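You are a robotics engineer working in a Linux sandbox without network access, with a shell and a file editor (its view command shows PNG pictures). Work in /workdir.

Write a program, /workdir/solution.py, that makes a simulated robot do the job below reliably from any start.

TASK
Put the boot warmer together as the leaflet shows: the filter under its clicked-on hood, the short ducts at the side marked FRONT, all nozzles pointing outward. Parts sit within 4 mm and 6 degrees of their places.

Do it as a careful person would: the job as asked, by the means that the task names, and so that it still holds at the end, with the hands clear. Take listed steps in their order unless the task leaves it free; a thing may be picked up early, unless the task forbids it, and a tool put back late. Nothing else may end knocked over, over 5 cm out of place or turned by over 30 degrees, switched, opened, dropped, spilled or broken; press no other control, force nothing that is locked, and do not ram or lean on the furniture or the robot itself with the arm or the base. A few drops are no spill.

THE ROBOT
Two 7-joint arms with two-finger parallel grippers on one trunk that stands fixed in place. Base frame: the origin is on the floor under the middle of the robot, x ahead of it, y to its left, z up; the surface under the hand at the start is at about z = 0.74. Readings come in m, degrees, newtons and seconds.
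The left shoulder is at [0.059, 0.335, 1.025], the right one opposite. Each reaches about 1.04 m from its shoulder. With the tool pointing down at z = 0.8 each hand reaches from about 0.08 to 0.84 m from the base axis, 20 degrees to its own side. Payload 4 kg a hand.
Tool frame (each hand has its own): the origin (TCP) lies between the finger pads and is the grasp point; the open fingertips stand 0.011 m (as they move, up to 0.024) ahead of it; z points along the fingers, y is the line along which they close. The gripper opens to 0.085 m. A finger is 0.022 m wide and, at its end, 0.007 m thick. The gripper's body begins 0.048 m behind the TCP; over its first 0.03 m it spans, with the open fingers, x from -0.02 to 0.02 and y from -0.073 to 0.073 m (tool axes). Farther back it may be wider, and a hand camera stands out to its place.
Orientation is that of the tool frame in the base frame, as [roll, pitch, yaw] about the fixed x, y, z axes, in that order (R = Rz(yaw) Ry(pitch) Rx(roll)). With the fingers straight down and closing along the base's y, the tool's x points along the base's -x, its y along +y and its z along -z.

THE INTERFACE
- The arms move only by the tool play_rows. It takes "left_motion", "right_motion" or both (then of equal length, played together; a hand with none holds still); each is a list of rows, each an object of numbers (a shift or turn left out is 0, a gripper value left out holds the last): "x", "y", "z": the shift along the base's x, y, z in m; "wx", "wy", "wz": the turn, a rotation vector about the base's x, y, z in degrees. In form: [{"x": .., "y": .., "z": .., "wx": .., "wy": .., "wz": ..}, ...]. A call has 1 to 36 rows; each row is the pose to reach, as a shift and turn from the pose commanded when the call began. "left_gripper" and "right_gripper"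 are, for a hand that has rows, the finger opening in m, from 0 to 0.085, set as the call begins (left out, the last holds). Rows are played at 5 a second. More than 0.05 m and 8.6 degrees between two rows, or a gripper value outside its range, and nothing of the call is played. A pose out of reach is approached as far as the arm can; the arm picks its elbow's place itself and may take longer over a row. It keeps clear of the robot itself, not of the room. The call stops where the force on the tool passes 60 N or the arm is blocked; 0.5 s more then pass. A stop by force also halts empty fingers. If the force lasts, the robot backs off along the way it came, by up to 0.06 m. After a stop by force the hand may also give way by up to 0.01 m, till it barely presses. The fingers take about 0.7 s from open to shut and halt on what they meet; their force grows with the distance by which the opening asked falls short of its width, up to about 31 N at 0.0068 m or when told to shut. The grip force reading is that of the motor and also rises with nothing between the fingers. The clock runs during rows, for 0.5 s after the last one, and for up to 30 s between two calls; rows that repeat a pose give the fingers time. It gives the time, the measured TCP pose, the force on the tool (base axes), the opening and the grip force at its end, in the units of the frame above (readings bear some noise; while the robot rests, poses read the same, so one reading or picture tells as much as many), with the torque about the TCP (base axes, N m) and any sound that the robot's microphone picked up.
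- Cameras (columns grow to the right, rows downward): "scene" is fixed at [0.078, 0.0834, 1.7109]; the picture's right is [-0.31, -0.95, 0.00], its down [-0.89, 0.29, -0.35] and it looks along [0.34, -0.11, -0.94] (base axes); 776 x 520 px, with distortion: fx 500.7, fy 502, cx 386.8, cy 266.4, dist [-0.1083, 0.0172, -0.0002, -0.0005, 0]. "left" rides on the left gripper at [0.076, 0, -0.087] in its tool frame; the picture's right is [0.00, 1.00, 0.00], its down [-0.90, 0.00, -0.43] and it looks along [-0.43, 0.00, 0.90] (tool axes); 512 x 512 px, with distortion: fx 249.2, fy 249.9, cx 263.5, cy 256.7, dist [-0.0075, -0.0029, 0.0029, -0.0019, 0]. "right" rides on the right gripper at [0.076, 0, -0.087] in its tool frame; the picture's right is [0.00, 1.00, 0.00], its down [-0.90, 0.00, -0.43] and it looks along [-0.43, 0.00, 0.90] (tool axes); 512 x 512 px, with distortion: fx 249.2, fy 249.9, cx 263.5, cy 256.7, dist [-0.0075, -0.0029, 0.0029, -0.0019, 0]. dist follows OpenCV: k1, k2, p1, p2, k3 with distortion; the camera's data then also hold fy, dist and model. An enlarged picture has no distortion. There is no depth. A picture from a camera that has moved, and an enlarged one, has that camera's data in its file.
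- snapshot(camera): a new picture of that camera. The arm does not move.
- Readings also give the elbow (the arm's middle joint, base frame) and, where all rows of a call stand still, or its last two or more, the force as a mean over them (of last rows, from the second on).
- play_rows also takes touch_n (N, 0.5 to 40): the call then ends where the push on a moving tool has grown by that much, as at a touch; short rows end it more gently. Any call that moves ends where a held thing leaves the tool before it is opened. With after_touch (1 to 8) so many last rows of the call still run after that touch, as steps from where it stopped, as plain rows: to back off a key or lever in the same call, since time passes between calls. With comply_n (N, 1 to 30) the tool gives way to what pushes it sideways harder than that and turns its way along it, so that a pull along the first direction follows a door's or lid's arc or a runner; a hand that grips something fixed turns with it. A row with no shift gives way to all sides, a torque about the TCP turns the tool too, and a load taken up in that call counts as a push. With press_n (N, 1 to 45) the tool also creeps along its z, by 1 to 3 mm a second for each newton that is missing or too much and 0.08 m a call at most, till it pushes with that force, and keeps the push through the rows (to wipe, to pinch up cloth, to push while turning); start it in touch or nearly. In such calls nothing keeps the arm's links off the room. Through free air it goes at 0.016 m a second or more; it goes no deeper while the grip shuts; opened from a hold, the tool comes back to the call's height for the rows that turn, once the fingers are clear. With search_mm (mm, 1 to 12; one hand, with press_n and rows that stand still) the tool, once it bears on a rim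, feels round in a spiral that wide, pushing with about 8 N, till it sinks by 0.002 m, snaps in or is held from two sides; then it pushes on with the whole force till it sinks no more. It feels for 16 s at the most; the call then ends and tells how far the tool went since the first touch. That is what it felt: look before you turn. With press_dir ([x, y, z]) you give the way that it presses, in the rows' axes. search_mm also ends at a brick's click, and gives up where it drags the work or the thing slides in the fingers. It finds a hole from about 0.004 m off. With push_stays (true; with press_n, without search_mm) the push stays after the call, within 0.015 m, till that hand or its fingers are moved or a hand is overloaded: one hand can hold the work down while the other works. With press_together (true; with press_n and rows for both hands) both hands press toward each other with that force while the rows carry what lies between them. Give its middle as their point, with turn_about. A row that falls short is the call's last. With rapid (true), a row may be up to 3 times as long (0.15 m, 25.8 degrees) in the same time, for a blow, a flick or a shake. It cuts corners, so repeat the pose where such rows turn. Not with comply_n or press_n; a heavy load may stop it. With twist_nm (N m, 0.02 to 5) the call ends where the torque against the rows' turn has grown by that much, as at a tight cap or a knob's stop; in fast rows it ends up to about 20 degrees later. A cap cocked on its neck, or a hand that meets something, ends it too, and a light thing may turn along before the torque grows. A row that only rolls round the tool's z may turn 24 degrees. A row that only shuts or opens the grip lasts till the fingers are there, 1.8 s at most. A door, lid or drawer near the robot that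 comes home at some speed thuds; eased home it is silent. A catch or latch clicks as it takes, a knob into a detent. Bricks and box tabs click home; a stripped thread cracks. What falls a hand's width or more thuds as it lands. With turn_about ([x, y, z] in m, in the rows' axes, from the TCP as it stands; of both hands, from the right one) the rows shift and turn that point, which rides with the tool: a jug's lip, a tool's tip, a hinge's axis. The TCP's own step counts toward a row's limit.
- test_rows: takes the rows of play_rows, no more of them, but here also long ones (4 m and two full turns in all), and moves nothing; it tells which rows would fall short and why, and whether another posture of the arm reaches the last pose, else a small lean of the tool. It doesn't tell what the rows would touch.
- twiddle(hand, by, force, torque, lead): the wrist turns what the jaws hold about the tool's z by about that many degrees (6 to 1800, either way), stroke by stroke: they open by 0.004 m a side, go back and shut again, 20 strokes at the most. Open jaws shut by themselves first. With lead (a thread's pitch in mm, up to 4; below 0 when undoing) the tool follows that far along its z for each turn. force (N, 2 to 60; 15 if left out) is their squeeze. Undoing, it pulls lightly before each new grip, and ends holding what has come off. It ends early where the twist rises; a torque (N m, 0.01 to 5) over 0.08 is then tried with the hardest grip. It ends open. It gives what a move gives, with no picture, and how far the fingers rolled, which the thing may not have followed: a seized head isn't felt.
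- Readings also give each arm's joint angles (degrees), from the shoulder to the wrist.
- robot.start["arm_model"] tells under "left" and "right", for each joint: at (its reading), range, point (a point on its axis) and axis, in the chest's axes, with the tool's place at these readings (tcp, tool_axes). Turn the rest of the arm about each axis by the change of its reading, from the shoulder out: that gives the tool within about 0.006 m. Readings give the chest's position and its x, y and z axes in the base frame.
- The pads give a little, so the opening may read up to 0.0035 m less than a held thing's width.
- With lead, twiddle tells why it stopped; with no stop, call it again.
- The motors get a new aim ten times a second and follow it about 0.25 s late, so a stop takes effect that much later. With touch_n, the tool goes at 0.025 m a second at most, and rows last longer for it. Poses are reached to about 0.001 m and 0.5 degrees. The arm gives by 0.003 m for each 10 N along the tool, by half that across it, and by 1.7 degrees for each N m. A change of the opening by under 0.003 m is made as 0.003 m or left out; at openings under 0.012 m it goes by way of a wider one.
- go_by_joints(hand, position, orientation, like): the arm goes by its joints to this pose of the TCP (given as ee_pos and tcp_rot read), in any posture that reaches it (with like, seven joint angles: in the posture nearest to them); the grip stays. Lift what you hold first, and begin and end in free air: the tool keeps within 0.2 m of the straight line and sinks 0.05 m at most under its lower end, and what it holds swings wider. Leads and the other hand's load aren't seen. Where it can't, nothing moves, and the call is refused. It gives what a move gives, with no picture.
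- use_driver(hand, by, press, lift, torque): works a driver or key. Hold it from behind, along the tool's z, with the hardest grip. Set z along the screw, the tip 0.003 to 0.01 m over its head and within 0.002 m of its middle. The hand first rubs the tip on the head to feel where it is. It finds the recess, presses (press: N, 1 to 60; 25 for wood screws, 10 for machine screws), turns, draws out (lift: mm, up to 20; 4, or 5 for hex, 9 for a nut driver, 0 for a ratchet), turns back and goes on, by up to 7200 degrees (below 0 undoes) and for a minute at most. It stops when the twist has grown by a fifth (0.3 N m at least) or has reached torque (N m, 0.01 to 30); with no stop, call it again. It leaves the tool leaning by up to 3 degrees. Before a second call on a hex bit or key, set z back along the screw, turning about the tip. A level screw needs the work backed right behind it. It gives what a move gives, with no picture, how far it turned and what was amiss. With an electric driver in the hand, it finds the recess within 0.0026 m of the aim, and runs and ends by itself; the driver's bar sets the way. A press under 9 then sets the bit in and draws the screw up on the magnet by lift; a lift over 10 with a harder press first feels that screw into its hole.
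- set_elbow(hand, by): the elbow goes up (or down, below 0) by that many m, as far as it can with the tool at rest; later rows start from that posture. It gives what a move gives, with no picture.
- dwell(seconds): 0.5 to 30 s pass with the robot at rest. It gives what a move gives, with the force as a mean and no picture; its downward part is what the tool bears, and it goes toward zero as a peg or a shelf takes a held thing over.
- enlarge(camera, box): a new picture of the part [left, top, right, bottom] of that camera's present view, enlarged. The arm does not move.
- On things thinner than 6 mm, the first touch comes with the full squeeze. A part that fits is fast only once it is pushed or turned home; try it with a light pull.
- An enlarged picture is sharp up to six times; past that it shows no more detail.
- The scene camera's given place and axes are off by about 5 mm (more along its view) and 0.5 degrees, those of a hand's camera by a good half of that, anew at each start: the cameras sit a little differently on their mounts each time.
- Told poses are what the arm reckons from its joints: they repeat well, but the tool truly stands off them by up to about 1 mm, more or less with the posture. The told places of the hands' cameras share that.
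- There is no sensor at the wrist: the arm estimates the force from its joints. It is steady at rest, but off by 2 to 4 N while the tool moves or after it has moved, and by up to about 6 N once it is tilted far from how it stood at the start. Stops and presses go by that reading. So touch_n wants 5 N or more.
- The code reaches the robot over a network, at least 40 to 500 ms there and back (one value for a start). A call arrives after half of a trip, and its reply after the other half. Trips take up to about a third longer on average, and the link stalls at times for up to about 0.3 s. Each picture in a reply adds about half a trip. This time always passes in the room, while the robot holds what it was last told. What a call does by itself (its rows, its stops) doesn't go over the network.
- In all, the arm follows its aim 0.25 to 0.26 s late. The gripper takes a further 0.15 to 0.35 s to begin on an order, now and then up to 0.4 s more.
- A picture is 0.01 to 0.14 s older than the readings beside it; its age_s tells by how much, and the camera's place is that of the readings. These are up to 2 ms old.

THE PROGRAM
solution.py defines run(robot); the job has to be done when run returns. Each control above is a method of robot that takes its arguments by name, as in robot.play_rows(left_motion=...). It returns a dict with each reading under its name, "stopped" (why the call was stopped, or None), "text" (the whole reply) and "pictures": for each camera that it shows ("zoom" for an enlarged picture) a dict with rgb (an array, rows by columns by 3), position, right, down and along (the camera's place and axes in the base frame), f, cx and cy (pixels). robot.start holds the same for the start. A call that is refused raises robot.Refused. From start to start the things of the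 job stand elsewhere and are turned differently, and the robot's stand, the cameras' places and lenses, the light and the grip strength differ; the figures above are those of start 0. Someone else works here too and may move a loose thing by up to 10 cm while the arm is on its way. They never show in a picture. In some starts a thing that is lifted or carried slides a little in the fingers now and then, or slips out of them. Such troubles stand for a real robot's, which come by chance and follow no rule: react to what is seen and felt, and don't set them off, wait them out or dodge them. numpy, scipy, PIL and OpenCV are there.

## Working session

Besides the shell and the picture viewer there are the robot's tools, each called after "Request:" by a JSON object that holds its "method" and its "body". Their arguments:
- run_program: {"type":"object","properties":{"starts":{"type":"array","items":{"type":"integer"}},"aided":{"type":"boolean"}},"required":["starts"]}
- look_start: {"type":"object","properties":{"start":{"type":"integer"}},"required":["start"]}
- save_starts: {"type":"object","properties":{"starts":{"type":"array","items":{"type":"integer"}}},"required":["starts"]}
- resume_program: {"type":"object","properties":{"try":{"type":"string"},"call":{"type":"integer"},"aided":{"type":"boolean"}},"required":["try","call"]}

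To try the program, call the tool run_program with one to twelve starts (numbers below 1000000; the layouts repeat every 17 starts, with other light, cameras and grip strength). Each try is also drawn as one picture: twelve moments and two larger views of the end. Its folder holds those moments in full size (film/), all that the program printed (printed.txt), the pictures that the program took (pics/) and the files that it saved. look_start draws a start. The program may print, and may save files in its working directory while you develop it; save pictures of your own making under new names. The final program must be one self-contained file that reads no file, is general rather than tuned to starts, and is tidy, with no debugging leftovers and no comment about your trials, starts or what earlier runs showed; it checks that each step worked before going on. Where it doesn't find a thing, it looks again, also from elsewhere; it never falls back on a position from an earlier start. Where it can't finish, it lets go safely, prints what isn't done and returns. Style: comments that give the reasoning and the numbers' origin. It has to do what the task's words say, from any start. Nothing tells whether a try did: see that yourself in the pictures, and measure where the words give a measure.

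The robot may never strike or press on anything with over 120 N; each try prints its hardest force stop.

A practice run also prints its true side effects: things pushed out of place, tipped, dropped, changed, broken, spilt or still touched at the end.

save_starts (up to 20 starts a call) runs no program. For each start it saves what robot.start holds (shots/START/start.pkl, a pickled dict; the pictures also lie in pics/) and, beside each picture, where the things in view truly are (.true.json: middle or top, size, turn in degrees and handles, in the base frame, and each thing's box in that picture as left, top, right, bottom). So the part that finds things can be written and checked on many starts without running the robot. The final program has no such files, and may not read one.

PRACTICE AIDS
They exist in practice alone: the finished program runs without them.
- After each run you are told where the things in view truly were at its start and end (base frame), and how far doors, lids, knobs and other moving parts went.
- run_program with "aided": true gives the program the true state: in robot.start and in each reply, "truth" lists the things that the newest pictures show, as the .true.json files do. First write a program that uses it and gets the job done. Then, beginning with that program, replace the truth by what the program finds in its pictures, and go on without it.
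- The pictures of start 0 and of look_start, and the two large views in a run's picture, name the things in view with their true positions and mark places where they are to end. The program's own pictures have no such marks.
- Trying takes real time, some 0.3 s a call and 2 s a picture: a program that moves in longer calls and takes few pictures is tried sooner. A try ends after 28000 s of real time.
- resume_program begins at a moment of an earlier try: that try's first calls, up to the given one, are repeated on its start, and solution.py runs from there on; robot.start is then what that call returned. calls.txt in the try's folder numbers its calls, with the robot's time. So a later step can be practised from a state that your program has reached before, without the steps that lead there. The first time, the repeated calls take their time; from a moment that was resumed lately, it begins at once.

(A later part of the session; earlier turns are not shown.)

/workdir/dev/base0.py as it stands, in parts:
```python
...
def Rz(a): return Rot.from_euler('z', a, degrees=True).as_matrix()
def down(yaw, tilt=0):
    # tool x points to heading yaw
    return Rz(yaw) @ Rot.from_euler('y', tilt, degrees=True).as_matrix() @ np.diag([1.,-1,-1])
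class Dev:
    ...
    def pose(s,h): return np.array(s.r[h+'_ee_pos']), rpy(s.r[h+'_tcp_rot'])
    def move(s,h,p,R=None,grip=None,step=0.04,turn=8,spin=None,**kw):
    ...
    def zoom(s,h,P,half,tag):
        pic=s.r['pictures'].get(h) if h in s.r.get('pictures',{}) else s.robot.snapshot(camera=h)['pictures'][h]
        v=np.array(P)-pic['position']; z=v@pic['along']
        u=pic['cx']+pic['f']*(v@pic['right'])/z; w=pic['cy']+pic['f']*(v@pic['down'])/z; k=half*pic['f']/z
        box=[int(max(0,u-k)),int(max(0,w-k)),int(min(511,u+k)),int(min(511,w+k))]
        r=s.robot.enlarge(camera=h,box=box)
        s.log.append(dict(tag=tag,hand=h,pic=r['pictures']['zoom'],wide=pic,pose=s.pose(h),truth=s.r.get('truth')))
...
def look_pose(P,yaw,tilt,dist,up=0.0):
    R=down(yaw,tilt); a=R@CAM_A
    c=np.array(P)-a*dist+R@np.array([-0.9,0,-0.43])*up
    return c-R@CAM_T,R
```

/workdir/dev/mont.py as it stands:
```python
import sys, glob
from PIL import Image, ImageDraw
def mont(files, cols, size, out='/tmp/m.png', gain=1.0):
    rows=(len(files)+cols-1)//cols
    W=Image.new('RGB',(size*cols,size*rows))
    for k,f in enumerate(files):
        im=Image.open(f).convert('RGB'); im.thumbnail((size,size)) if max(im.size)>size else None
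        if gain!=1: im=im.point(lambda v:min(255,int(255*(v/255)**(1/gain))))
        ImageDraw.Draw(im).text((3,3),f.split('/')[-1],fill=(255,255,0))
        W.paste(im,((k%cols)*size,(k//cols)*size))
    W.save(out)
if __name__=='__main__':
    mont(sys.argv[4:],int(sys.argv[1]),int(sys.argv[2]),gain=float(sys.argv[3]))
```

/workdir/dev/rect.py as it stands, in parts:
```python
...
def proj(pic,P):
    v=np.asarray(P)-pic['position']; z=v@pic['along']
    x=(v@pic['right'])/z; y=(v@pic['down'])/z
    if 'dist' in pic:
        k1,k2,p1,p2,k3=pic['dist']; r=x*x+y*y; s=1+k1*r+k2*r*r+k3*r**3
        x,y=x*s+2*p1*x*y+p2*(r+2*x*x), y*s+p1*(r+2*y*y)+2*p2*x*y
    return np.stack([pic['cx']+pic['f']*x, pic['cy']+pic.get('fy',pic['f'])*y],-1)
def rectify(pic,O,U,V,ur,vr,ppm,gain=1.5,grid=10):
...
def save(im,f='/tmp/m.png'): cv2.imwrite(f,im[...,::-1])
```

View /tmp/m.png

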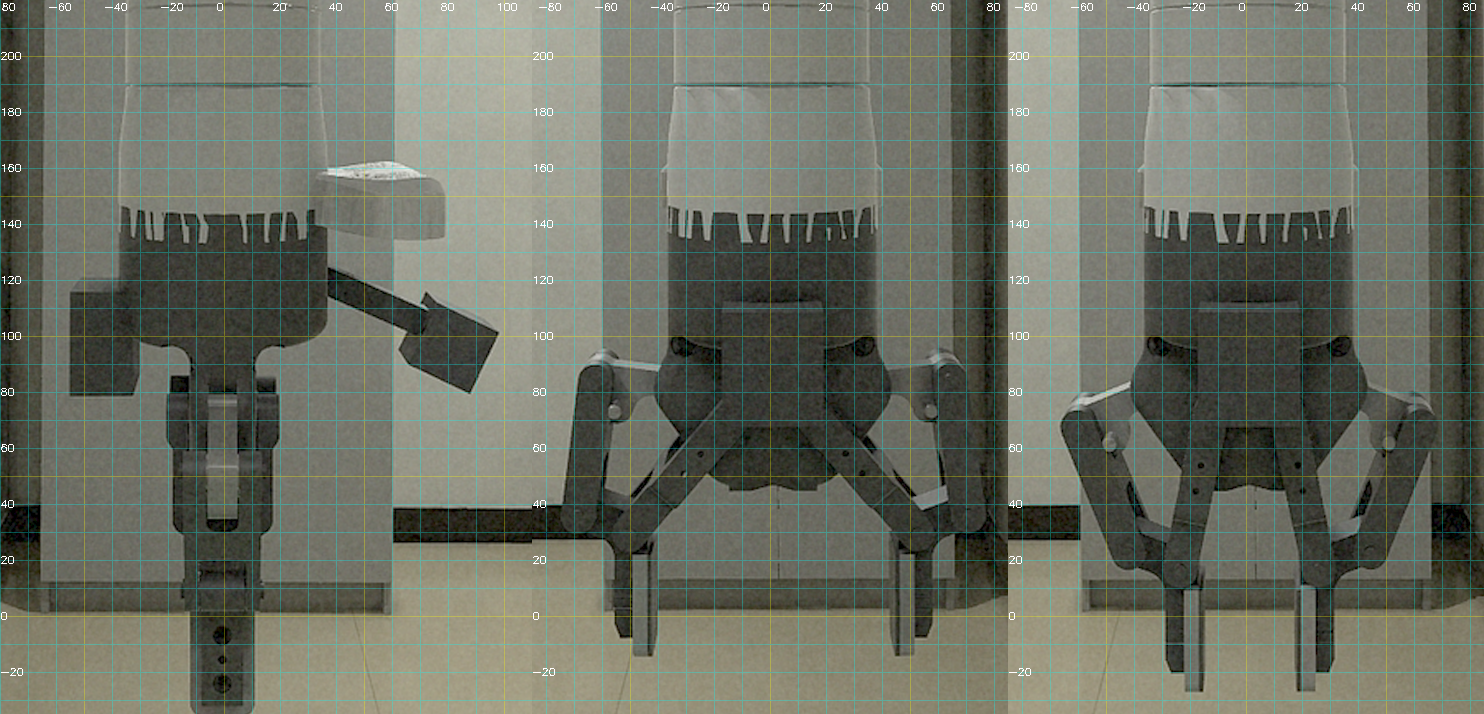

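```bash
cd /workdir/dev; cat > geo.py <<'EOF'
# offline geometry fitting on straight segments
import numpy as np, cv2, pickle
from scipy.spatial.transform import Rotation as Rot
from scipy.optimize import least_squares
from scipy.ndimage import map_coordinates, gaussian_filter
from rect import *
def corr(pic,c):
    R=np.stack([pic['right'],pic['down'],pic['along']],1)
    q=dict(pic); q['position']=pic['position']+R@(np.asarray(c[:3])*1e-3)
    u,s,vt=np.linalg.svd(R); R=u@vt@Rot.from_rotvec(c[3:6],degrees=True).as_matrix()
    q['right'],q['down'],q['along']=R.T
    return q
def findedge(img,uv,n,rng):
    s=np.arange(-rng,rng+.01,0.5); t=np.stack([-n[:,1],n[:,0]],1)
    pr=0
    for k in (-2,0,2):
        P=uv[:,None]+s[None,:,None]*n[:,None]+k*t[:,None]
        pr=pr+np.stack([map_coordinates(img[...,c],[P[...,1],P[...,0]],order=1,mode='nearest') for c in range(3)],-1)/3
    g=np.linalg.norm(pr[:,2:]-pr[:,:-2],axis=2); s=s[1:-1]
    i=np.clip(np.argmax(g*np.exp(-.5*(s/rng)**2),1),1,len(s)-2); r=np.arange(len(i))
    a,b,c=g[r,i-1],g[r,i],g[r,i+1]
    return s[i]+0.5*np.clip(0.5*(a-c)/np.minimum(a-2*b+c,-1e-6),-1,1), b
def rectseg(cx,cy,hx,hy,z,n=10):
    P=[];T=[]
    for s in np.linspace(-.75,.75,n):
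        for e in (-1,1):
            P+= [[cx+s*hx,cy+e*hy,z],[cx+e*hx,cy+s*hy,z]]; T+=[[1,0,0],[0,1,0]]
    return np.array(P,float),np.array(T,float)
EOF
cat > fitbase.py <<'EOF'
from geo import *
L=[l for l in pickle.load(open('../runs/004_start2/log.pkl','rb')) if l['tag']=='base']
def model(g):
    parts=[rectseg(0,0,g[0],g[1],0,30),rectseg(0,0,g[2],g[3],0)]+[rectseg(a*g[4],b*g[5],g[6],g[7],0) for a in(-1,1) for b in(-1,1)]
    return np.vstack([p[0] for p in parts])*1e-3,np.vstack([p[1] for p in parts])
for hand in ('left','right'):
    V=[l for l in L if l['hand']==hand]
    imgs=[gaussian_filter(l['pic']['rgb'].astype(float),(.7,.7,0)) for l in V]
    x=np.r_[528,60,-99, np.zeros(6), 100,78,8,31,64,40,15,21, 0.]
    def P(x,l):
        p,t=model(x[9:]); R=Rot.from_euler('z',x[2],degrees=True).as_matrix()
        w=p@R.T+[x[0]*1e-3,x[1]*1e-3,0.796+x[17]*1e-3]; c=corr(l['pic'],x[3:9])
        a=proj(c,w); b=proj(c,w+t@R.T*1e-3); d=b-a; d/=np.linalg.norm(d,axis=1)[:,None]
        return a,np.stack([-d[:,1],d[:,0]],1)
    for rng in (10,8,5,3,2,2):
        M=[]
        for l,im in zip(V,imgs):
            a,n=P(x,l); s,g=findedge(im,a,n,rng); ok=(g>5)&(a.min(1)>5)&(a.max(1)<505)
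            M.append((a+s[:,None]*n,n,ok))
        def res(x): return np.concatenate([(((P(x,l)[0]-m)*n).sum(1))[ok] for l,(m,n,ok) in zip(V,M)]+[x[17:]*100])
        r=least_squares(res,x,loss='soft_l1',f_scale=0.3); x=r.x
    print(hand,np.round(x,2),'rms',np.sqrt(np.mean(r.fun**2)),np.median(abs(r.fun)))
    # per view base pose
    for l,(m,n,ok) in zip(V,M):
        r=least_squares(lambda y:((P(np.r_[y[:3],x[3:17],y[3]],l)[0]-m)*n).sum(1)[ok],np.r_[x[:3],0],loss='soft_l1',f_scale=.3)
        print('   ',np.round(r.x,2),np.median(abs(r.fun)))
    np.save(f'cal2_{hand}.npy',x)
    R=Rot.from_euler('z',x[2],degrees=True).as_matrix()
    if hand=='left': save(np.hstack([rectify(corr(V[k]['pic'],x[3:9]),[x[0]*1e-3,x[1]*1e-3,.796],R[:,0],R[:,1],(-20,105),(-85,40),5,1.0) for k in (0,3)]))
EOF
python3 fitbase.py
```

```text
left [ 5.2797e+02  5.9820e+01 -9.5480e+01 -4.0700e+00 -7.6000e+00  3.6350e+01
 -2.7000e-01  1.5100e+00 -3.1900e+00  8.5950e+01  6.7050e+01  6.6400e+00
  2.6510e+01  5.5160e+01  3.6250e+01  1.1630e+01  1.6740e+01 -0.0000e+00] rms 0.4690852489105278 0.2254066088182548
    [ 5.2792e+02  5.9840e+01 -9.5490e+01 -1.7000e-01] 0.12828723044171858
    [ 5.2856e+02  5.9690e+01 -9.5440e+01  2.4000e-01] 0.12341170592937664
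    [ 5.2789e+02  5.9880e+01 -9.5470e+01  2.5000e-01] 0.11187009155873276
    [ 5.2805e+02  5.9870e+01 -9.5490e+01  1.2000e-01] 0.16013471839429275
    [ 5.2802e+02  5.9920e+01 -9.5490e+01 -2.1000e-01] 0.14399863317906483
    [ 5.2778e+02  5.9790e+01 -9.5510e+01 -1.7000e-01] 0.10808260275979562
right [ 5.2850e+02  6.0230e+01 -9.0810e+01 -1.5350e+01  9.5100e+00 -5.5240e+01
 -4.3000e-01  3.8400e+00 -6.6900e+00  1.1678e+02  9.1080e+01  9.1100e+00
  3.6100e+01  7.4940e+01  4.9240e+01  1.5870e+01  2.2830e+01 -0.0000e+00] rms 0.2823818137301935 0.1916742004746775
    [ 5.284e+02  5.998e+01 -9.081e+01  5.000e-02] 0.1085787115960701
    [ 5.2869e+02  6.0410e+01 -9.0800e+01  8.0000e-02] 0.10329498514835925
    [ 5.285e+02  6.025e+01 -9.081e+01 -7.000e-02] 0.10318673826327848
    [ 5.2834e+02  6.0150e+01 -9.0800e+01 -1.1000e-01] 0.16370600346375536
    [ 5.2847e+02  6.0340e+01 -9.0800e+01  6.0000e-02] 0.1467286211441134
    [ 5.2852e+02  6.0170e+01 -9.0800e+01 -3.0000e-02] 0.10512348625903004
```

View /tmp/m.png

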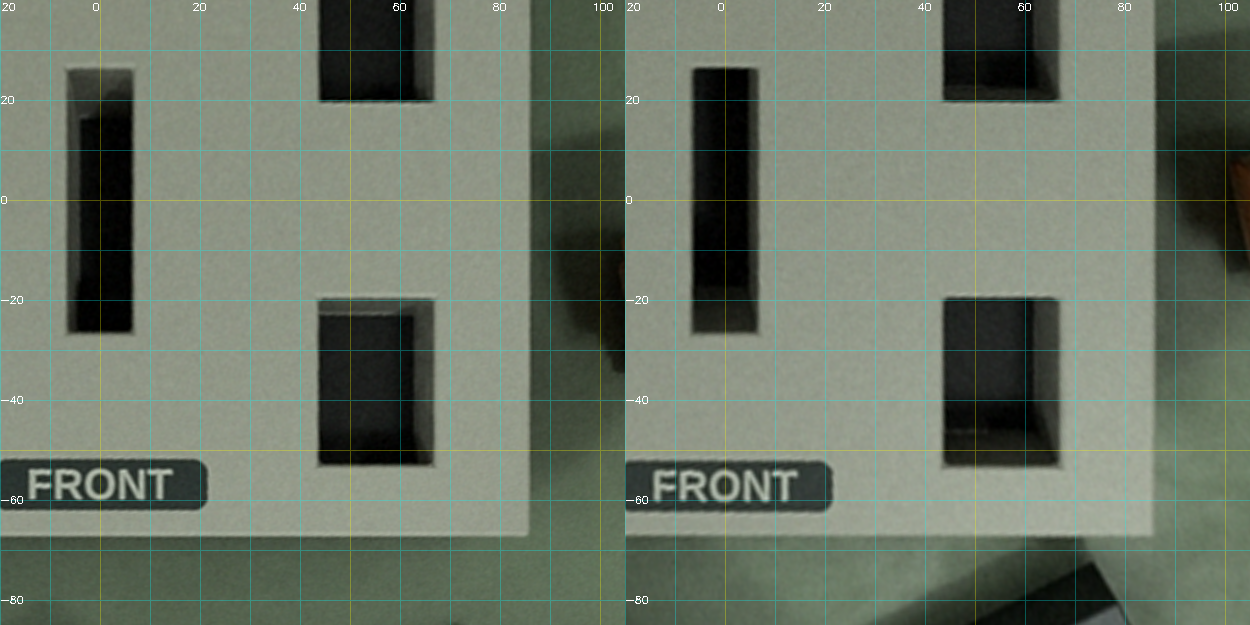

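```bash
cd /workdir/dev; cat >> base0.py <<'EOF'
def torpy(R): return [float(a) for a in Rot.from_matrix(R).as_euler('xyz',degrees=True)]
def wrap(a): return (a+180)%360-180
SH={'left':np.array([0.06,0.335]),'right':np.array([0.06,-0.335])}
def j7(h,p,yaw):
    v=np.array(p[:2])-SH[h]; return wrap(np.degrees(np.arctan2(v[1],v[0]))-yaw)
def fly(d,h,p,yaw,grip=None):
    p0,R0=d.pose(h); y0=np.degrees(np.arctan2(R0[1,0],R0[0,0]))
    cur=d.r[h+'_joint angles'][6]*(1 if h=='left' else -1)
    a=j7(h,p0,y0); a+=360*round((cur-a)/360)
    b=j7(h,p,yaw); dy=wrap(yaw-y0); dy+=360*round((-(b-a)-dy)/360)
    n=int(np.ceil(abs(dy)/170+1e-6))
    for i in range(n):
        d.move(h,p0+(np.array(p)-p0)*(i+1)/n,down(y0+dy*(i+1)/n),grip=grip)
    d.move(h,p,down(yaw))
def show(d,h,tag):
    r=d.r; print(tag,r['t'],r[h+'_ee_pos'],r[h+'_tcp_rot'],'F',r[h+'_contact_force'],'gap',r[h+'_finger_gap'],r[h+'_finger_force'],r[h+'_joint angles'][6],r['stopped'],[l for l in r['text'].split('\n') if not l.startswith(('left','right','t:','chest'))])
def truth(d,name):
    r=d.robot.snapshot(camera='scene'); print('   truth',[(t['centre'],t['yaw'],t['tilt'],t['foot_top_z']) for t in r['truth'] if name in t['name']])
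EOF
cat base0.py > ../solution.py; cat >> ../solution.py <<'EOF'
def pick(d,h,xy,yaw,z,w):
    fly(d,h,[xy[0],xy[1],1.02],yaw,grip=w+0.022)
    d.move(h,[xy[0],xy[1],z+0.05],down(yaw)); d.move(h,[xy[0],xy[1],z],down(yaw),touch_n=8); show(d,h,'at')
    d.move(h,[xy[0],xy[1],z],down(yaw),grip=0.0); show(d,h,'shut')
    d.move(h,[xy[0],xy[1],1.02],down(yaw)); show(d,h,'up')
def inspect(d,h,name,yaws,off):
    P=np.array([0.40,0.12,1.06])
    for yaw in yaws:
        fly(d,h,P,yaw)
        d.zoom('right',P+[0,0,-off],0.065,name); d.log[-1]['other']=d.pose(h)
    d.zoom(h,P+[0,0,-0.02],0.06,name+'_own')
def put(d,h,xy,yaw,z,w,name,press=None):
    fly(d,h,[xy[0],xy[1],1.05],yaw)
    d.move(h,[xy[0],xy[1],z+0.045],down(yaw)); show(d,h,'over')
    d.zoom(h,[xy[0],xy[1],z-0.04],0.06,name+'_over')
    d.move(h,[xy[0],xy[1],z-0.005],down(yaw),touch_n=6); show(d,h,'touch')
    p,R=d.pose(h)
    d.r=d.robot.play_rows(**{h+'_motion':[{}]*5},press_n=10,search_mm=4); show(d,h,'search')
    for f in (press or ()):
        d.r=d.robot.play_rows(**{h+'_motion':[{}]*8},press_n=f); show(d,h,'press %d'%f)
    p,R=d.pose(h)
    d.move(h,p,grip=w+0.015); show(d,h,'open')
    d.move(h,p+[0,0,0.15]); truth(d,name)
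def run(robot):
    d=Dev(robot)
    try: go(d)
    finally: d.save()
def go(d):
    B=np.array([0.528,0.06]); by=-99.0; R=Rz(by)[:2,:2]
    p,Rr=look_pose([0.40,0.12,1.03],-90,64.5,0.27,0.08)
    d.move('right',[0.40,-0.2,1.15],down(150))
    fly(d,'right',p,-90); d.move('right',p,Rr)
    h='left'
    pick(d,h,[0.392,0.115],131+90,0.79-0.013+0.024,0.014); inspect(d,h,'filter',[180],0.03)
    put(d,h,B,by-90,0.812-0.013+0.024,0.014,'filter',[20])
    pick(d,h,[0.379,0.005],18+90,0.761-0.016+0.0235,0.025); inspect(d,h,'hood',[180],0.02)
    P=np.array([0.40,0.12,1.06]); Rt=Rot.from_euler('x',-75,degrees=True).as_matrix()@down(180)
    d.move(h,P+[0,0,-0.02],Rt); d.zoom('right',P+[0,0,-0.02]+Rt[:,2]*0.02,0.05,'hoodunder'); d.log[-1]['other']=d.pose(h); d.move(h,P,down(180))
    put(d,h,B,by-90,0.817-0.016+0.0235,0.025,'hood',[20,30,45])
    pick(d,h,[0.617,0.21],-116+90+180,0.861-0.012,0.033); inspect(d,h,'long',[180,90],0.05)
    S=B+R@[-0.064,0.042]
    put(d,h,S,by-90,0.901-0.012,0.033,'long',[20,30])
    c=np.array([0.443,0.238])+Rz(-78)[:2,:2]@[0,0.0115]
    pick(d,h,c,-78+90,0.828-0.025,0.033); inspect(d,h,'noz',[180,90],0.025)
    put(d,h,S,by-90,0.973-0.025,0.033,'noz',[20,30])
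EOF
```

```text
(no output)
```

Request:
{"method": "run_program", "body": {"starts": [2], "aided": true}}

```text
start 2: the program ran to its end; ended at 259 s after 124 calls; force stops 0; side effects: none; picture: runs/005_start2/film.png
truly, at the start (base frame, m): boot warmer base middle [0.528, 0.06, 0.768], turned -99.0 degrees; long air duct middle [0.617, 0.21, 0.8], turned -116.0 degrees; orange nozzle middle [0.532, 0.23, 0.784], turned -99.0 degrees; long air duct middle [0.628, -0.099, 0.8], turned -110.0 degrees; orange nozzle middle [0.475, -0.092, 0.784], turned -86.0 degrees; short air duct middle [0.599, 0.31, 0.773], turned -116.0 degrees; orange nozzle middle [0.443, 0.238, 0.784], turned -78.0 degrees; short air duct middle [0.535, -0.157, 0.773], turned -53.0 degrees; orange nozzle middle [0.441, -0.228, 0.784], turned 110.0 degrees; charcoal filter middle [0.392, 0.115, 0.765], turned 131.0 degrees; filter hood middle [0.379, 0.005, 0.75], turned 18.0 degrees; boot warmer leaflet middle [0.787, 0.105, 0.873], turned -95.0 degrees; silver stud middle [0.359, -0.335, 0.762], turned -90.0 degrees; red heel stud middle [0.359, -0.38, 0.765], turned -90.0 degrees; short stud block middle [0.359, -0.38, 0.749], turned -90.0 degrees; yellow toe cleat middle [0.359, -0.425, 0.762], turned -90.0 degrees
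truly, at the end (base frame, m): boot warmer base middle [0.528, 0.06, 0.768], turned -98.0 degrees; long air duct middle [0.579, 0.117, 0.84], turned -98.0 degrees; orange nozzle middle [0.532, 0.23, 0.784], turned -99.0 degrees; long air duct middle [0.628, -0.099, 0.8], turned -110.0 degrees; orange nozzle middle [0.475, -0.092, 0.784], turned -86.0 degrees; short air duct middle [0.599, 0.31, 0.773], turned -116.0 degrees; orange nozzle middle [0.591, 0.115, 0.929], turned 82.0 degrees; short air duct middle [0.535, -0.157, 0.773], turned -53.0 degrees; orange nozzle middle [0.441, -0.228, 0.784], turned 110.0 degrees; charcoal filter middle [0.528, 0.06, 0.787], turned 82.0 degrees; filter hood middle [0.379, 0.005, 0.75], turned 18.0 degrees; boot warmer leaflet middle [0.787, 0.105, 0.873], turned -95.0 degrees
asked; the commanded pose now lies on the row's line, as far along as the tool got"]
search 189.9 [0.5787, 0.1174, 0.8882] [179.9, 0.4, 172.1] F [0.6, 0.9, 5.1] gap 0.0324 31.5 135.1 None ['the left tool went since the first touch: [-0.0008, 0.0009, -0.0005]']
press 20 192.2 [0.5788, 0.1175, 0.8881] [180.0, 0.5, 172.2] F [-2.9, 4.5, 19.4] gap 0.0324 31.8 135.1 None []
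press 30 194.4 [0.579, 0.1177, 0.888] [179.9, 0.6, 172.4] F [-5.5, 6.4, 29.9] gap 0.0328 32.0 134.9 None []
open 196.8 [0.5791, 0.1177, 0.888] [179.9, 0.6, 172.4] F [-0.1, -0.2, 0.1] gap 0.0484 0.0 135.0 None []
   truth [([0.579, 0.117, 0.84], -98.0, 0, [0.78, 0.901]), ([0.628, -0.099, 0.8], -110.0, 0, [0.74, 0.861])]
at 210.7 [0.4541, 0.2407, 0.8033] [180.0, -0.1, 11.8] F [-0.7, -0.1, -0.6] gap 0.0555 0.1 -37.6 None []
shut 212.0 [0.4544, 0.2407, 0.8031] [-180.0, -0.1, 12.2] F [-1.3, -0.3, -0.4] gap 0.0324 32.4 -37.9 None []
up 214.1 [0.454, 0.2401, 1.0205] [-180.0, 0.2, 12.1] F [-2.3, -0.7, -0.6] gap 0.0324 33.4 -30.4 None []
over 242.8 [0.58, 0.1165, 0.992] [179.9, 0.0, 170.9] F [-0.1, -0.2, -0.1] gap 0.0324 32.7 140.1 None []
touch 245.7 [0.5803, 0.116, 0.9636] [-180.0, 0.4, 171.4] F [-1.3, 0.0, 1.2] gap 0.0324 33.3 138.2 stopped in row 2 (left hand): the force on the tool changed by as much as was asked; the commanded pose now lies on the row's line, as far along as the tool got ["stopped in row 2 (left hand): the force on the tool changed by as much as was asked; the commanded pose now lies on the row's line, as far along as the tool got"]
search 250.5 [0.5782, 0.1169, 0.9478] [180.0, -0.5, 171.2] F [-1.0, -0.4, -0.3] gap 0.0324 33.5 138.1 stopped in row 5 (left hand): it sank and bears again, or is held from two sides; the commanded pose is now the measured one ['the left tool went since the first touch: [-0.002, 0.0013, -0.0156]', 'stopped in row 5 (left hand): it sank and bears again, or is held from two sides; the commanded pose is now the measured one']
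press 20 252.8 [0.5785, 0.1165, 0.948] [179.9, -0.4, 171.2] F [-3.4, 2.4, 19.8] gap 0.0324 33.0 138.1 None []
press 30 255.1 [0.5787, 0.1161, 0.9478] [179.8, 0.2, 171.2] F [-4.4, 3.4, 30.1] gap 0.0324 32.9 137.7 None []
open 256.9 [0.5794, 0.1162, 0.9473] [179.8, 0.2, 171.2] F [-1.4, -0.2, -0.7] gap 0.0484 0.1 137.9 None []
   truth [([0.532, 0.23, 0.784], -99.0, 0, [0.74, 0.828]), ([0.475, -0.092, 0.784], -86.0, 0, [0.74, 0.828]), ([0.591, 0.115, 0.929], 82.0, 0, [0.885, 0.973]), ([0.441, -0.228, 0.784], 110.0, 0, [0.74, 0.828])]
```

```bash
cd /workdir; head -26 runs/005_start2/printed.txt | cut -c1-230; python3 dev/mont.py 4 384 1.6 runs/005_start2/pics/*zoom.png
```

```text
at 19.7 [0.3916, 0.116, 0.8003] [-179.8, 0.2, -138.9] F [-0.1, -0.5, 0.0] gap 0.0364 0.0 61.4 None []
shut 21.1 [0.3927, 0.1141, 0.8016] [179.9, -0.2, -139.4] F [0.0, -0.3, -0.1] gap 0.0144 32.5 62.6 None []
up 23.1 [0.3916, 0.1153, 1.0204] [179.5, -0.1, -139.0] F [-0.8, -0.2, -0.4] gap 0.0144 32.5 80.6 None []
over 31.2 [0.5267, 0.0599, 0.8684] [-180.0, 0.1, 170.8] F [-2.1, 0.6, -0.1] gap 0.014 32.9 122.2 None []
touch 34.6 [0.5286, 0.0597, 0.8235] [-179.9, 0.1, 171.3] F [-1.8, -0.3, 1.3] gap 0.014 32.4 120.1 stopped in row 2 (left hand): the force on the tool changed by as much as was asked; the commanded pose now lies on the row's line, 
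search 41.0 [0.5274, 0.0605, 0.8239] [179.9, 0.8, 171.9] F [-0.7, -0.4, 0.1] gap 0.014 32.7 118.9 stopped in row 5 (left hand): it sank and bears again, or is held from two sides; the commanded pose is now the measured one ['the l
press 20 43.3 [0.5279, 0.0603, 0.8234] [179.8, 0.7, 171.9] F [-2.6, 3.2, 19.1] gap 0.014 33.4 119.1 None []
open 45.1 [0.5279, 0.0602, 0.8234] [179.9, 0.8, 171.9] F [-0.5, -0.7, 0.1] gap 0.0288 0.0 119.0 None []
   truth [([0.528, 0.06, 0.787], 82.0, 0, [0.762, 0.812]), ([0.379, 0.005, 0.75], 18.0, 0, [0.74, 0.761])]
at 60.3 [0.3786, 0.0046, 0.9578] [-180.0, -0.5, 108.1] F [-1.3, 0.2, -0.5] gap 0.0467 0.1 -154.9 None []
shut 61.9 [0.3786, 0.0047, 0.9578] [-179.9, -0.2, 108.0] F [-1.0, -0.1, 0.0] gap 0.0 23.4 -154.7 None []
up 62.9 [0.3795, 0.0049, 1.0205] [-180.0, 0.1, 108.0] F [-1.3, -0.3, 0.2] gap 0.0 23.7 -154.2 None []
over 83.8 [0.5271, 0.0595, 0.8692] [-179.9, 0.1, 171.0] F [-0.2, 0.0, 0.7] gap 0.0 23.7 126.0 None []
touch 86.9 [0.5281, 0.0601, 0.8355] [-179.9, 0.0, 171.0] F [-0.6, -0.4, 0.3] gap 0.0 22.8 124.7 stopped in row 2 (left hand): the force on the tool changed by as much as was asked; the commanded pose now lies on the row's line, as
search 104.2 [0.5312, 0.0564, 0.8356] [180.0, 0.4, 171.1] F [2.3, 2.6, 8.5] gap 0.0 23.6 124.6 None ['the left tool went since the first touch: [0.0028, -0.0039, 0.0001]']
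press 20 106.4 [0.5311, 0.0563, 0.8355] [179.9, 0.4, 171.1] F [0.0, 4.7, 19.0] gap 0.0 23.0 124.6 None []
press 30 108.7 [0.5311, 0.0562, 0.8355] [179.8, 0.4, 171.1] F [-2.4, 6.6, 29.3] gap 0.0 23.3 124.5 None []
press 45 111.0 [0.5311, 0.0561, 0.8354] [179.7, 0.5, 171.1] F [-6.0, 9.8, 44.7] gap 0.0 22.5 124.5 None []
open 113.7 [0.5317, 0.0559, 0.8355] [179.7, 0.5, 171.1] F [0.9, -0.6, 0.5] gap 0.04 0.2 124.6 None []
   truth [([0.379, 0.005, 0.75], 18.0, 0, [0.74, 0.761])]
at 133.3 [0.6174, 0.2104, 0.8499] [179.9, 0.4, 154.4] F [-1.1, 0.1, 0.3] gap 0.0548 0.1 -155.7 None []
shut 135.0 [0.6171, 0.2091, 0.8489] [-179.9, -0.1, 153.8] F [-1.7, 0.1, 0.4] gap 0.0328 32.7 -155.4 None []
up 136.9 [0.6169, 0.2107, 1.0203] [-179.9, 0.1, 154.2] F [-1.7, 0.3, -0.5] gap 0.0328 32.5 -158.1 None []
over 169.2 [0.5792, 0.1168, 0.9341] [179.9, 0.0, 171.0] F [-1.4, 0.4, 0.4] gap 0.0324 32.2 137.8 None []
touch 172.6 [0.5797, 0.1165, 0.8887] [179.9, -0.1, 171.1] F [-1.0, 0.2, 0.4] gap 0.0324 32.3 135.9 stopped in row 2 (left hand): the force on the tool changed by as much as was asked; the commanded pose now lies on the row's line,
search 189.9 [0.5787, 0.1174, 0.8882] [179.9, 0.4, 172.1] F [0.6, 0.9, 5.1] gap 0.0324 31.5 135.1 None ['the left tool went since the first touch: [-0.0008, 0.0009, -0.0005]']
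```

View /tmp/m.png

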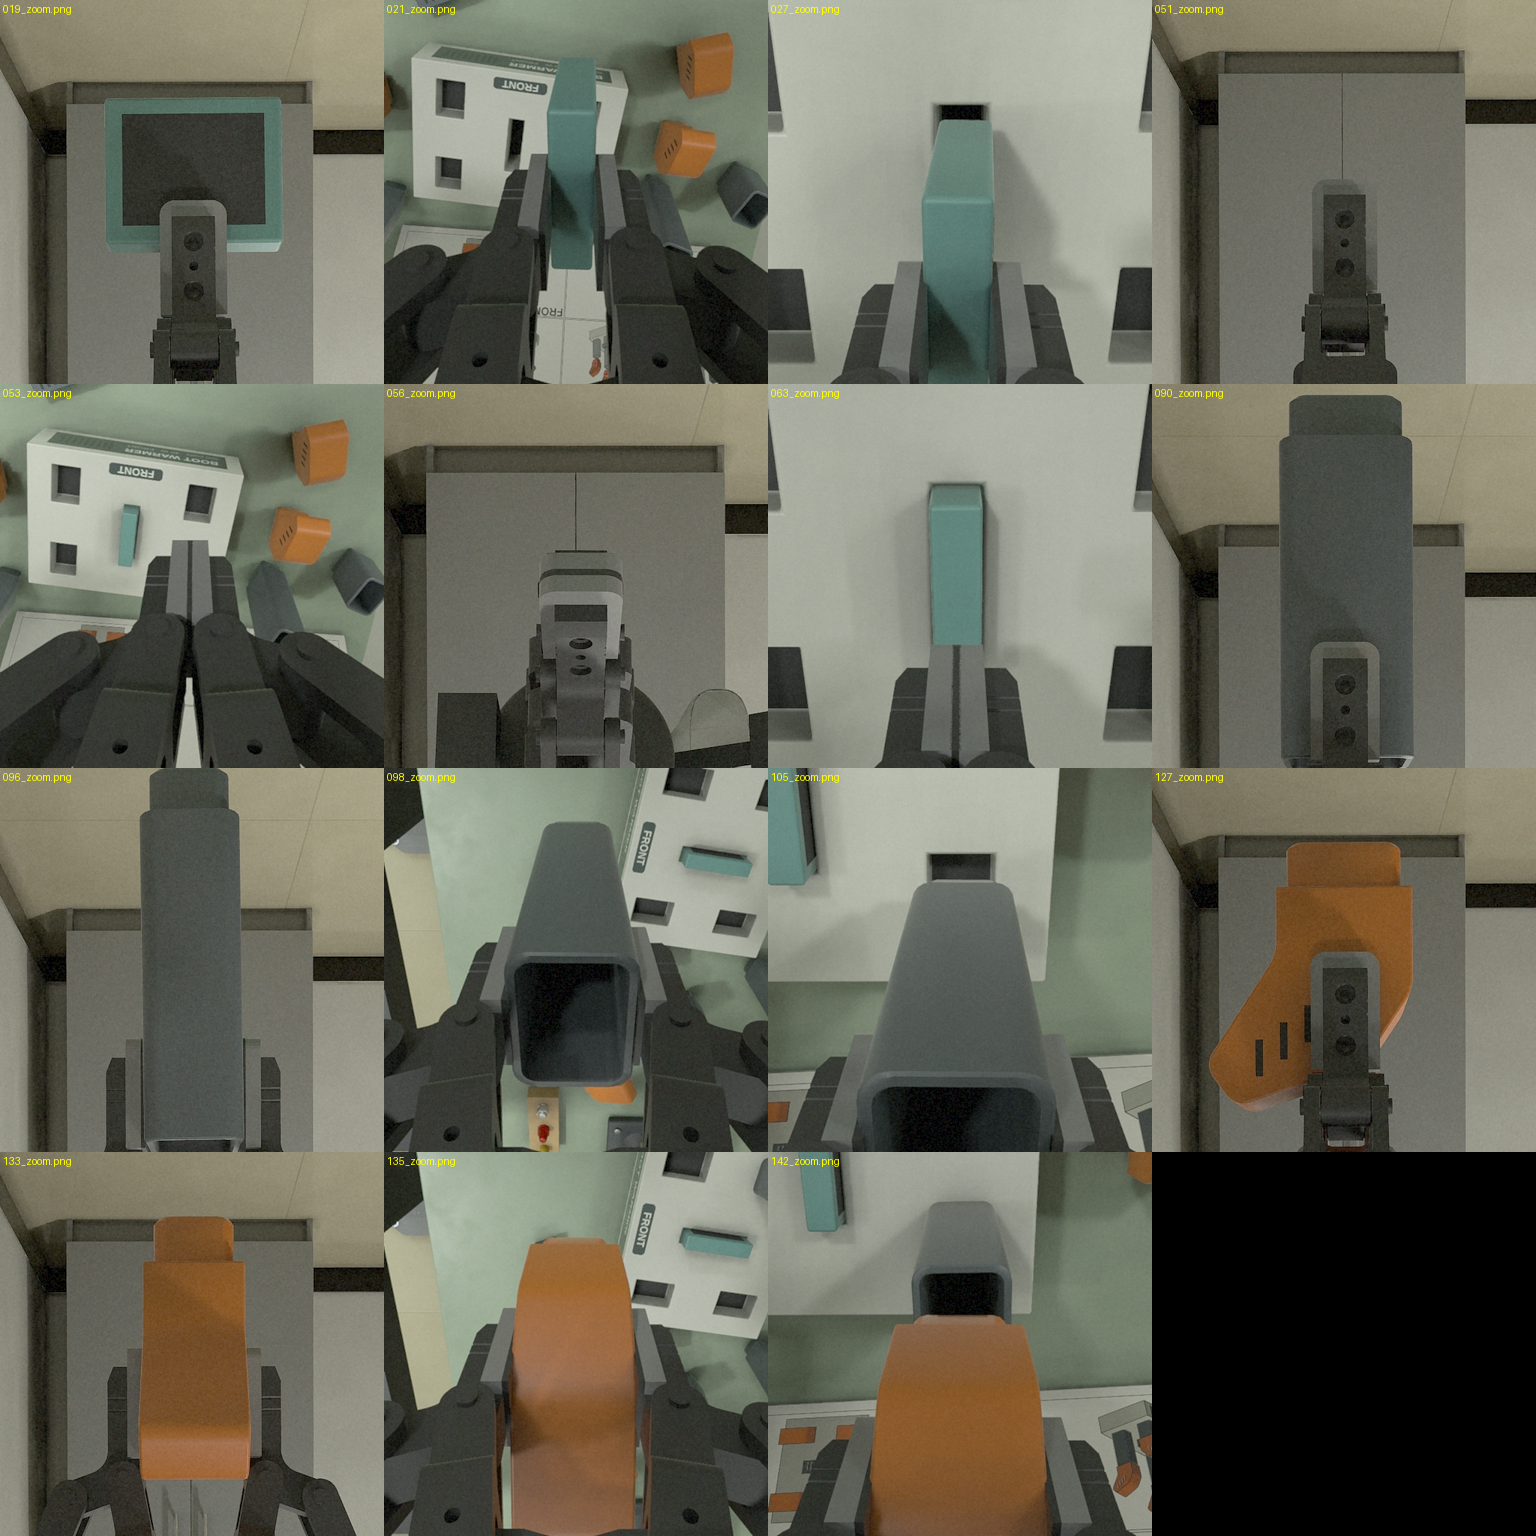

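```bash
cd /workdir/dev; sed -i 's/+\[x\[17:\]\*100\])/+[x[17:]*100,(x[9:11]-[99.8,77.8])*100,x[3:6]\/3*3,x[6:9]\/0.3*3])/; s/^from geo import \*/from geo import *\nnp.set_printoptions(suppress=True,linewidth=200)/; s/loss=.soft_l1.,f_scale=0.3); x=r.x/loss="soft_l1",f_scale=1); x=r.x/' fitbase.py; python3 fitbase.py | grep -v '^  '; python3 -c "
from geo import *
L=pickle.load(open('../runs/005_start2/log.pkl','rb'))
c=np.load('cal2_right.npy')[3:9]
H=[l for l in L if 'other' in l]
print([l['tag'] for l in H])
ims=[]
l=H[5]; p,R=l['other']; s=np.sign((l['pic']['position']-p)@R[:,1])
ims.append(rectify(corr(l['pic'],c),p+R[:,1]*s*0.0165,R[:,0],-R[:,2],(-50,30),(-70,30),8,1.6,5))
l=H[6]; p,R=l['other']; s=np.sign((l['pic']['position']-p)@R[:,0])
ims.append(rectify(corr(l['pic'],c),p+R[:,0]*s*0.0195,R[:,1],-R[:,2],(-25,25),(-70,30),8,1.6,5))
l=H[3]; p,R=l['other']; s=np.sign((l['pic']['position']-p)@R[:,1])
ims.append(rectify(corr(l['pic'],c),p+R[:,1]*s*0.012,R[:,0],-R[:,2],(-30,30),(-115,-15),8,1.6,5))
save(np.hstack(ims))
"
```

```text
left [527.97  59.81 -99.01  -0.39   0.35  -6.01  -0.29   0.07   0.01  99.8   77.8    7.7   30.75  64.04  42.06  13.51  19.43  -0.  ] rms 0.5211698062099646 0.3077779034912119
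right [528.44  60.09 -98.3   -2.66  -1.29  -4.13  -0.41   0.55   0.05  99.8   77.8    7.78  30.83  64.04  42.07  13.55  19.51  -0.  ] rms 0.3669109690176657 0.23075051379189299
['filter', 'hood', 'hoodunder', 'long', 'long', 'noz', 'noz']
```

View /tmp/m.png

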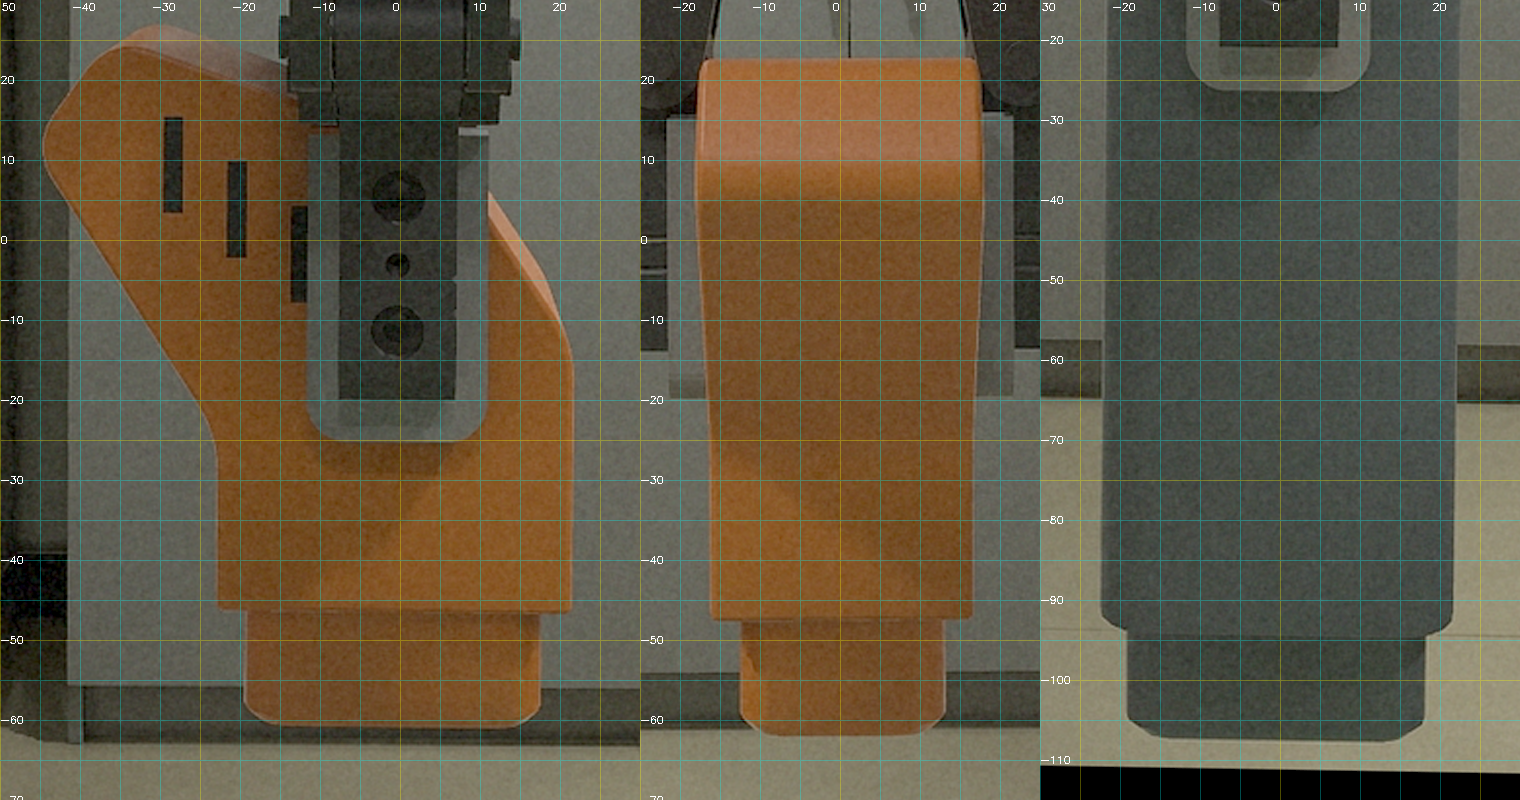

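```bash
cd /workdir/dev; python3 -c "
from geo import *
L=pickle.load(open('../runs/003_start2/log.pkl','rb'))
c=np.load('cal2_right.npy')[3:9]
def Rz(a): return Rot.from_euler('z',a,degrees=True).as_matrix()
ims=[]
R=Rz(110); O=np.array([0.441,-0.228,0.74])+R[:,1]*0.0115
ims.append(rectify(corr(L[1]['pic'],c),O+R[:,0]*0.0165,R[:,1],R[:,2],(-52,30),(-5,95),6,1.6,5))
R=Rz(-53); O=np.array([0.535,-0.157,0.806])
a=rectify(corr(L[11]['pic'],c),O,R[:,1],R[:,0],(-40,40),(-25,25),6,1.6,5)
R=Rz(18); O=np.array([0.379,0.005,0.761])
b=rectify(corr(L[5]['pic'],c),O,R[:,1],R[:,0],(-40,40),(-25,25),6,1.6,5)
ims.append(np.vstack([a,b]))
R=Rz(131); O=np.array([0.392,0.115,0.74])
ims.append(rectify(corr(L[7]['pic'],c),O+R[:,0]*0.007,R[:,1],R[:,2],(-40,40),(-25,75),6,1.6,5))
top=np.hstack(ims)
# leaflet: scene camera of start 6 looks along it
import json
from PIL import Image
s=pickle.load(open('../shots/6/start.pkl','rb'))
im=cv2.resize(s['pictures']['scene']['rgb'][0:400,60:460],None,fx=1.5,fy=1.5,interpolation=cv2.INTER_CUBIC)
s=pickle.load(open('../shots/9/start.pkl','rb'))
im2=cv2.resize(s['pictures']['right']['rgb'],(600,600),interpolation=cv2.INTER_CUBIC)
bot=np.zeros((600,top.shape[1],3),np.uint8); bot[:,:600]=im; bot[:,600:1200]=im2
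save(np.vstack([top,bot]))
"
```

```text
(no output)
```

View /tmp/m.png

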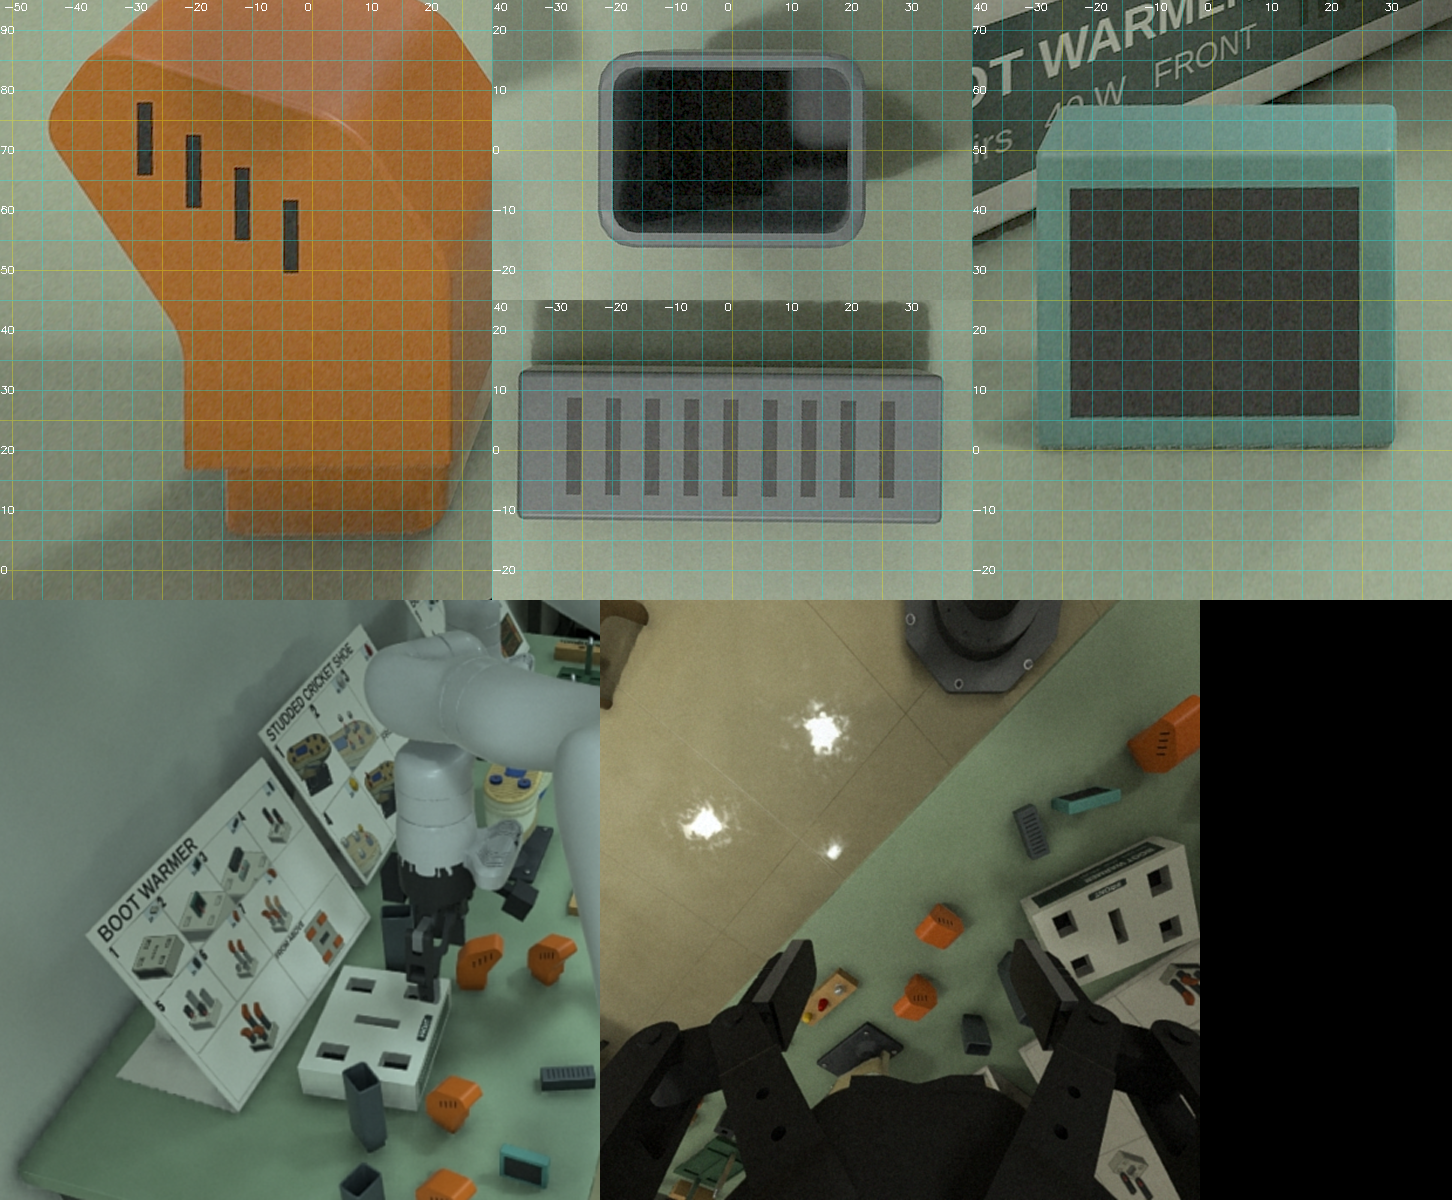

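```bash
cd /workdir/dev; python3 - <<'EOF'
s=open('../runs/005_start2/solution.py').read()
i=s.index('def go(d):')
s=s[:i]+'''def go(d):
    B=np.array([0.528,0.06]); by=-99.0; R=Rz(by)[:2,:2]
    h='left'; robot=d.robot
    p,Rr=look_pose([0.40,0.12,1.03],-90,64.5,0.27,0.08)
    d.move('right',[0.40,-0.35,1.15],down(150))
    # settling
    cmd=d.pose(h)[0]
    def step(dx,n=1,hold=0,**kw):
        nonlocal cmd
        rows=[dict(x=dx[0]*(i+1)/n,y=dx[1]*(i+1)/n,z=dx[2]*(i+1)/n) for i in range(n)]; rows+=[rows[-1]]*hold
        d.r=robot.play_rows(left_motion=rows,**kw); cmd=cmd+dx
        print('step',dx,hold,kw,np.round((d.pose(h)[0]-cmd)*1e3,1),d.r['left_tcp_rot'],d.r['t'])
    for dx,n in [([0,-0.1,0],3),([0.0,0,-0.06],2),([-0.1,0,0],3),([0,0,-0.03],3)]:
        step(dx,n); step([0,0,0],2); step([0,0,0],4)
    for dx in ([0.0005,0,0],[0.0005,0,0],[0.001,0,0],[-0.001,0,0],[0,0.001,0],[0,-0.001,0]): step(dx,1,1)
    step([0,0,0.04],1); step([0,0,-0.02],2,0,touch_n=6); step([0,0,-0.02],2,2,touch_n=6)
    pick(d,h,[0.392,0.115],131+90,0.79-0.013+0.024,0.014)
    put(d,h,B,by-90,0.812-0.013+0.024,0.014,'filter',[])
    pick(d,h,[0.379,0.005],18+90,0.761-0.016+0.0235,0.025)
    fly(d,h,[0.40,0.12,1.06],180)
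    fly(d,'right',p,-90); d.move('right',p,Rr)
    P=np.array([0.40,0.12,1.06]); Rt=Rot.from_euler('x',-100,degrees=True).as_matrix()@down(180)
    d.move(h,P+[0,0,-0.02],Rt); d.zoom('right',P+[0,0,-0.02]+Rt[:,2]*0.02,0.05,'hoodunder'); d.log[-1]['other']=d.pose(h); d.move(h,P,down(180))
    d.move('right',[0.40,-0.35,1.15],down(-90))
    z=0.817-0.016+0.0235
    fly(d,h,[B[0],B[1],1.0],by-90); d.move(h,[B[0],B[1],z+0.03],down(by-90)); d.move(h,[B[0],B[1],z+0.03],down(by-90))
    d.zoom(h,[B[0],B[1],0.82],0.06,'hoodover')
    d.move(h,[B[0],B[1],z-0.005],down(by-90),touch_n=6); show(d,h,'touch'); truth(d,'hood')
    for f in (6,10,15,20,30,40):
        d.r=d.robot.play_rows(**{h+'_motion':[{}]*6},press_n=f); show(d,h,'press %d'%f); print([k for k in d.r if 'sound' in k or 'heard' in k])
    truth(d,'hood')
    p,R=d.pose(h)
    d.move(h,p+[0,0,0.003],step=0.001,touch_n=5); show(d,h,'pull'); truth(d,'hood')
    d.move(h,p,grip=0.04); d.move(h,p+[0,0,0.08]); d.zoom(h,[B[0],B[1],0.81],0.06,'hooddone'); truth(d,'hood')
'''
open('../solution.py','w').write(s)
EOF
```

```text
(no output)
```

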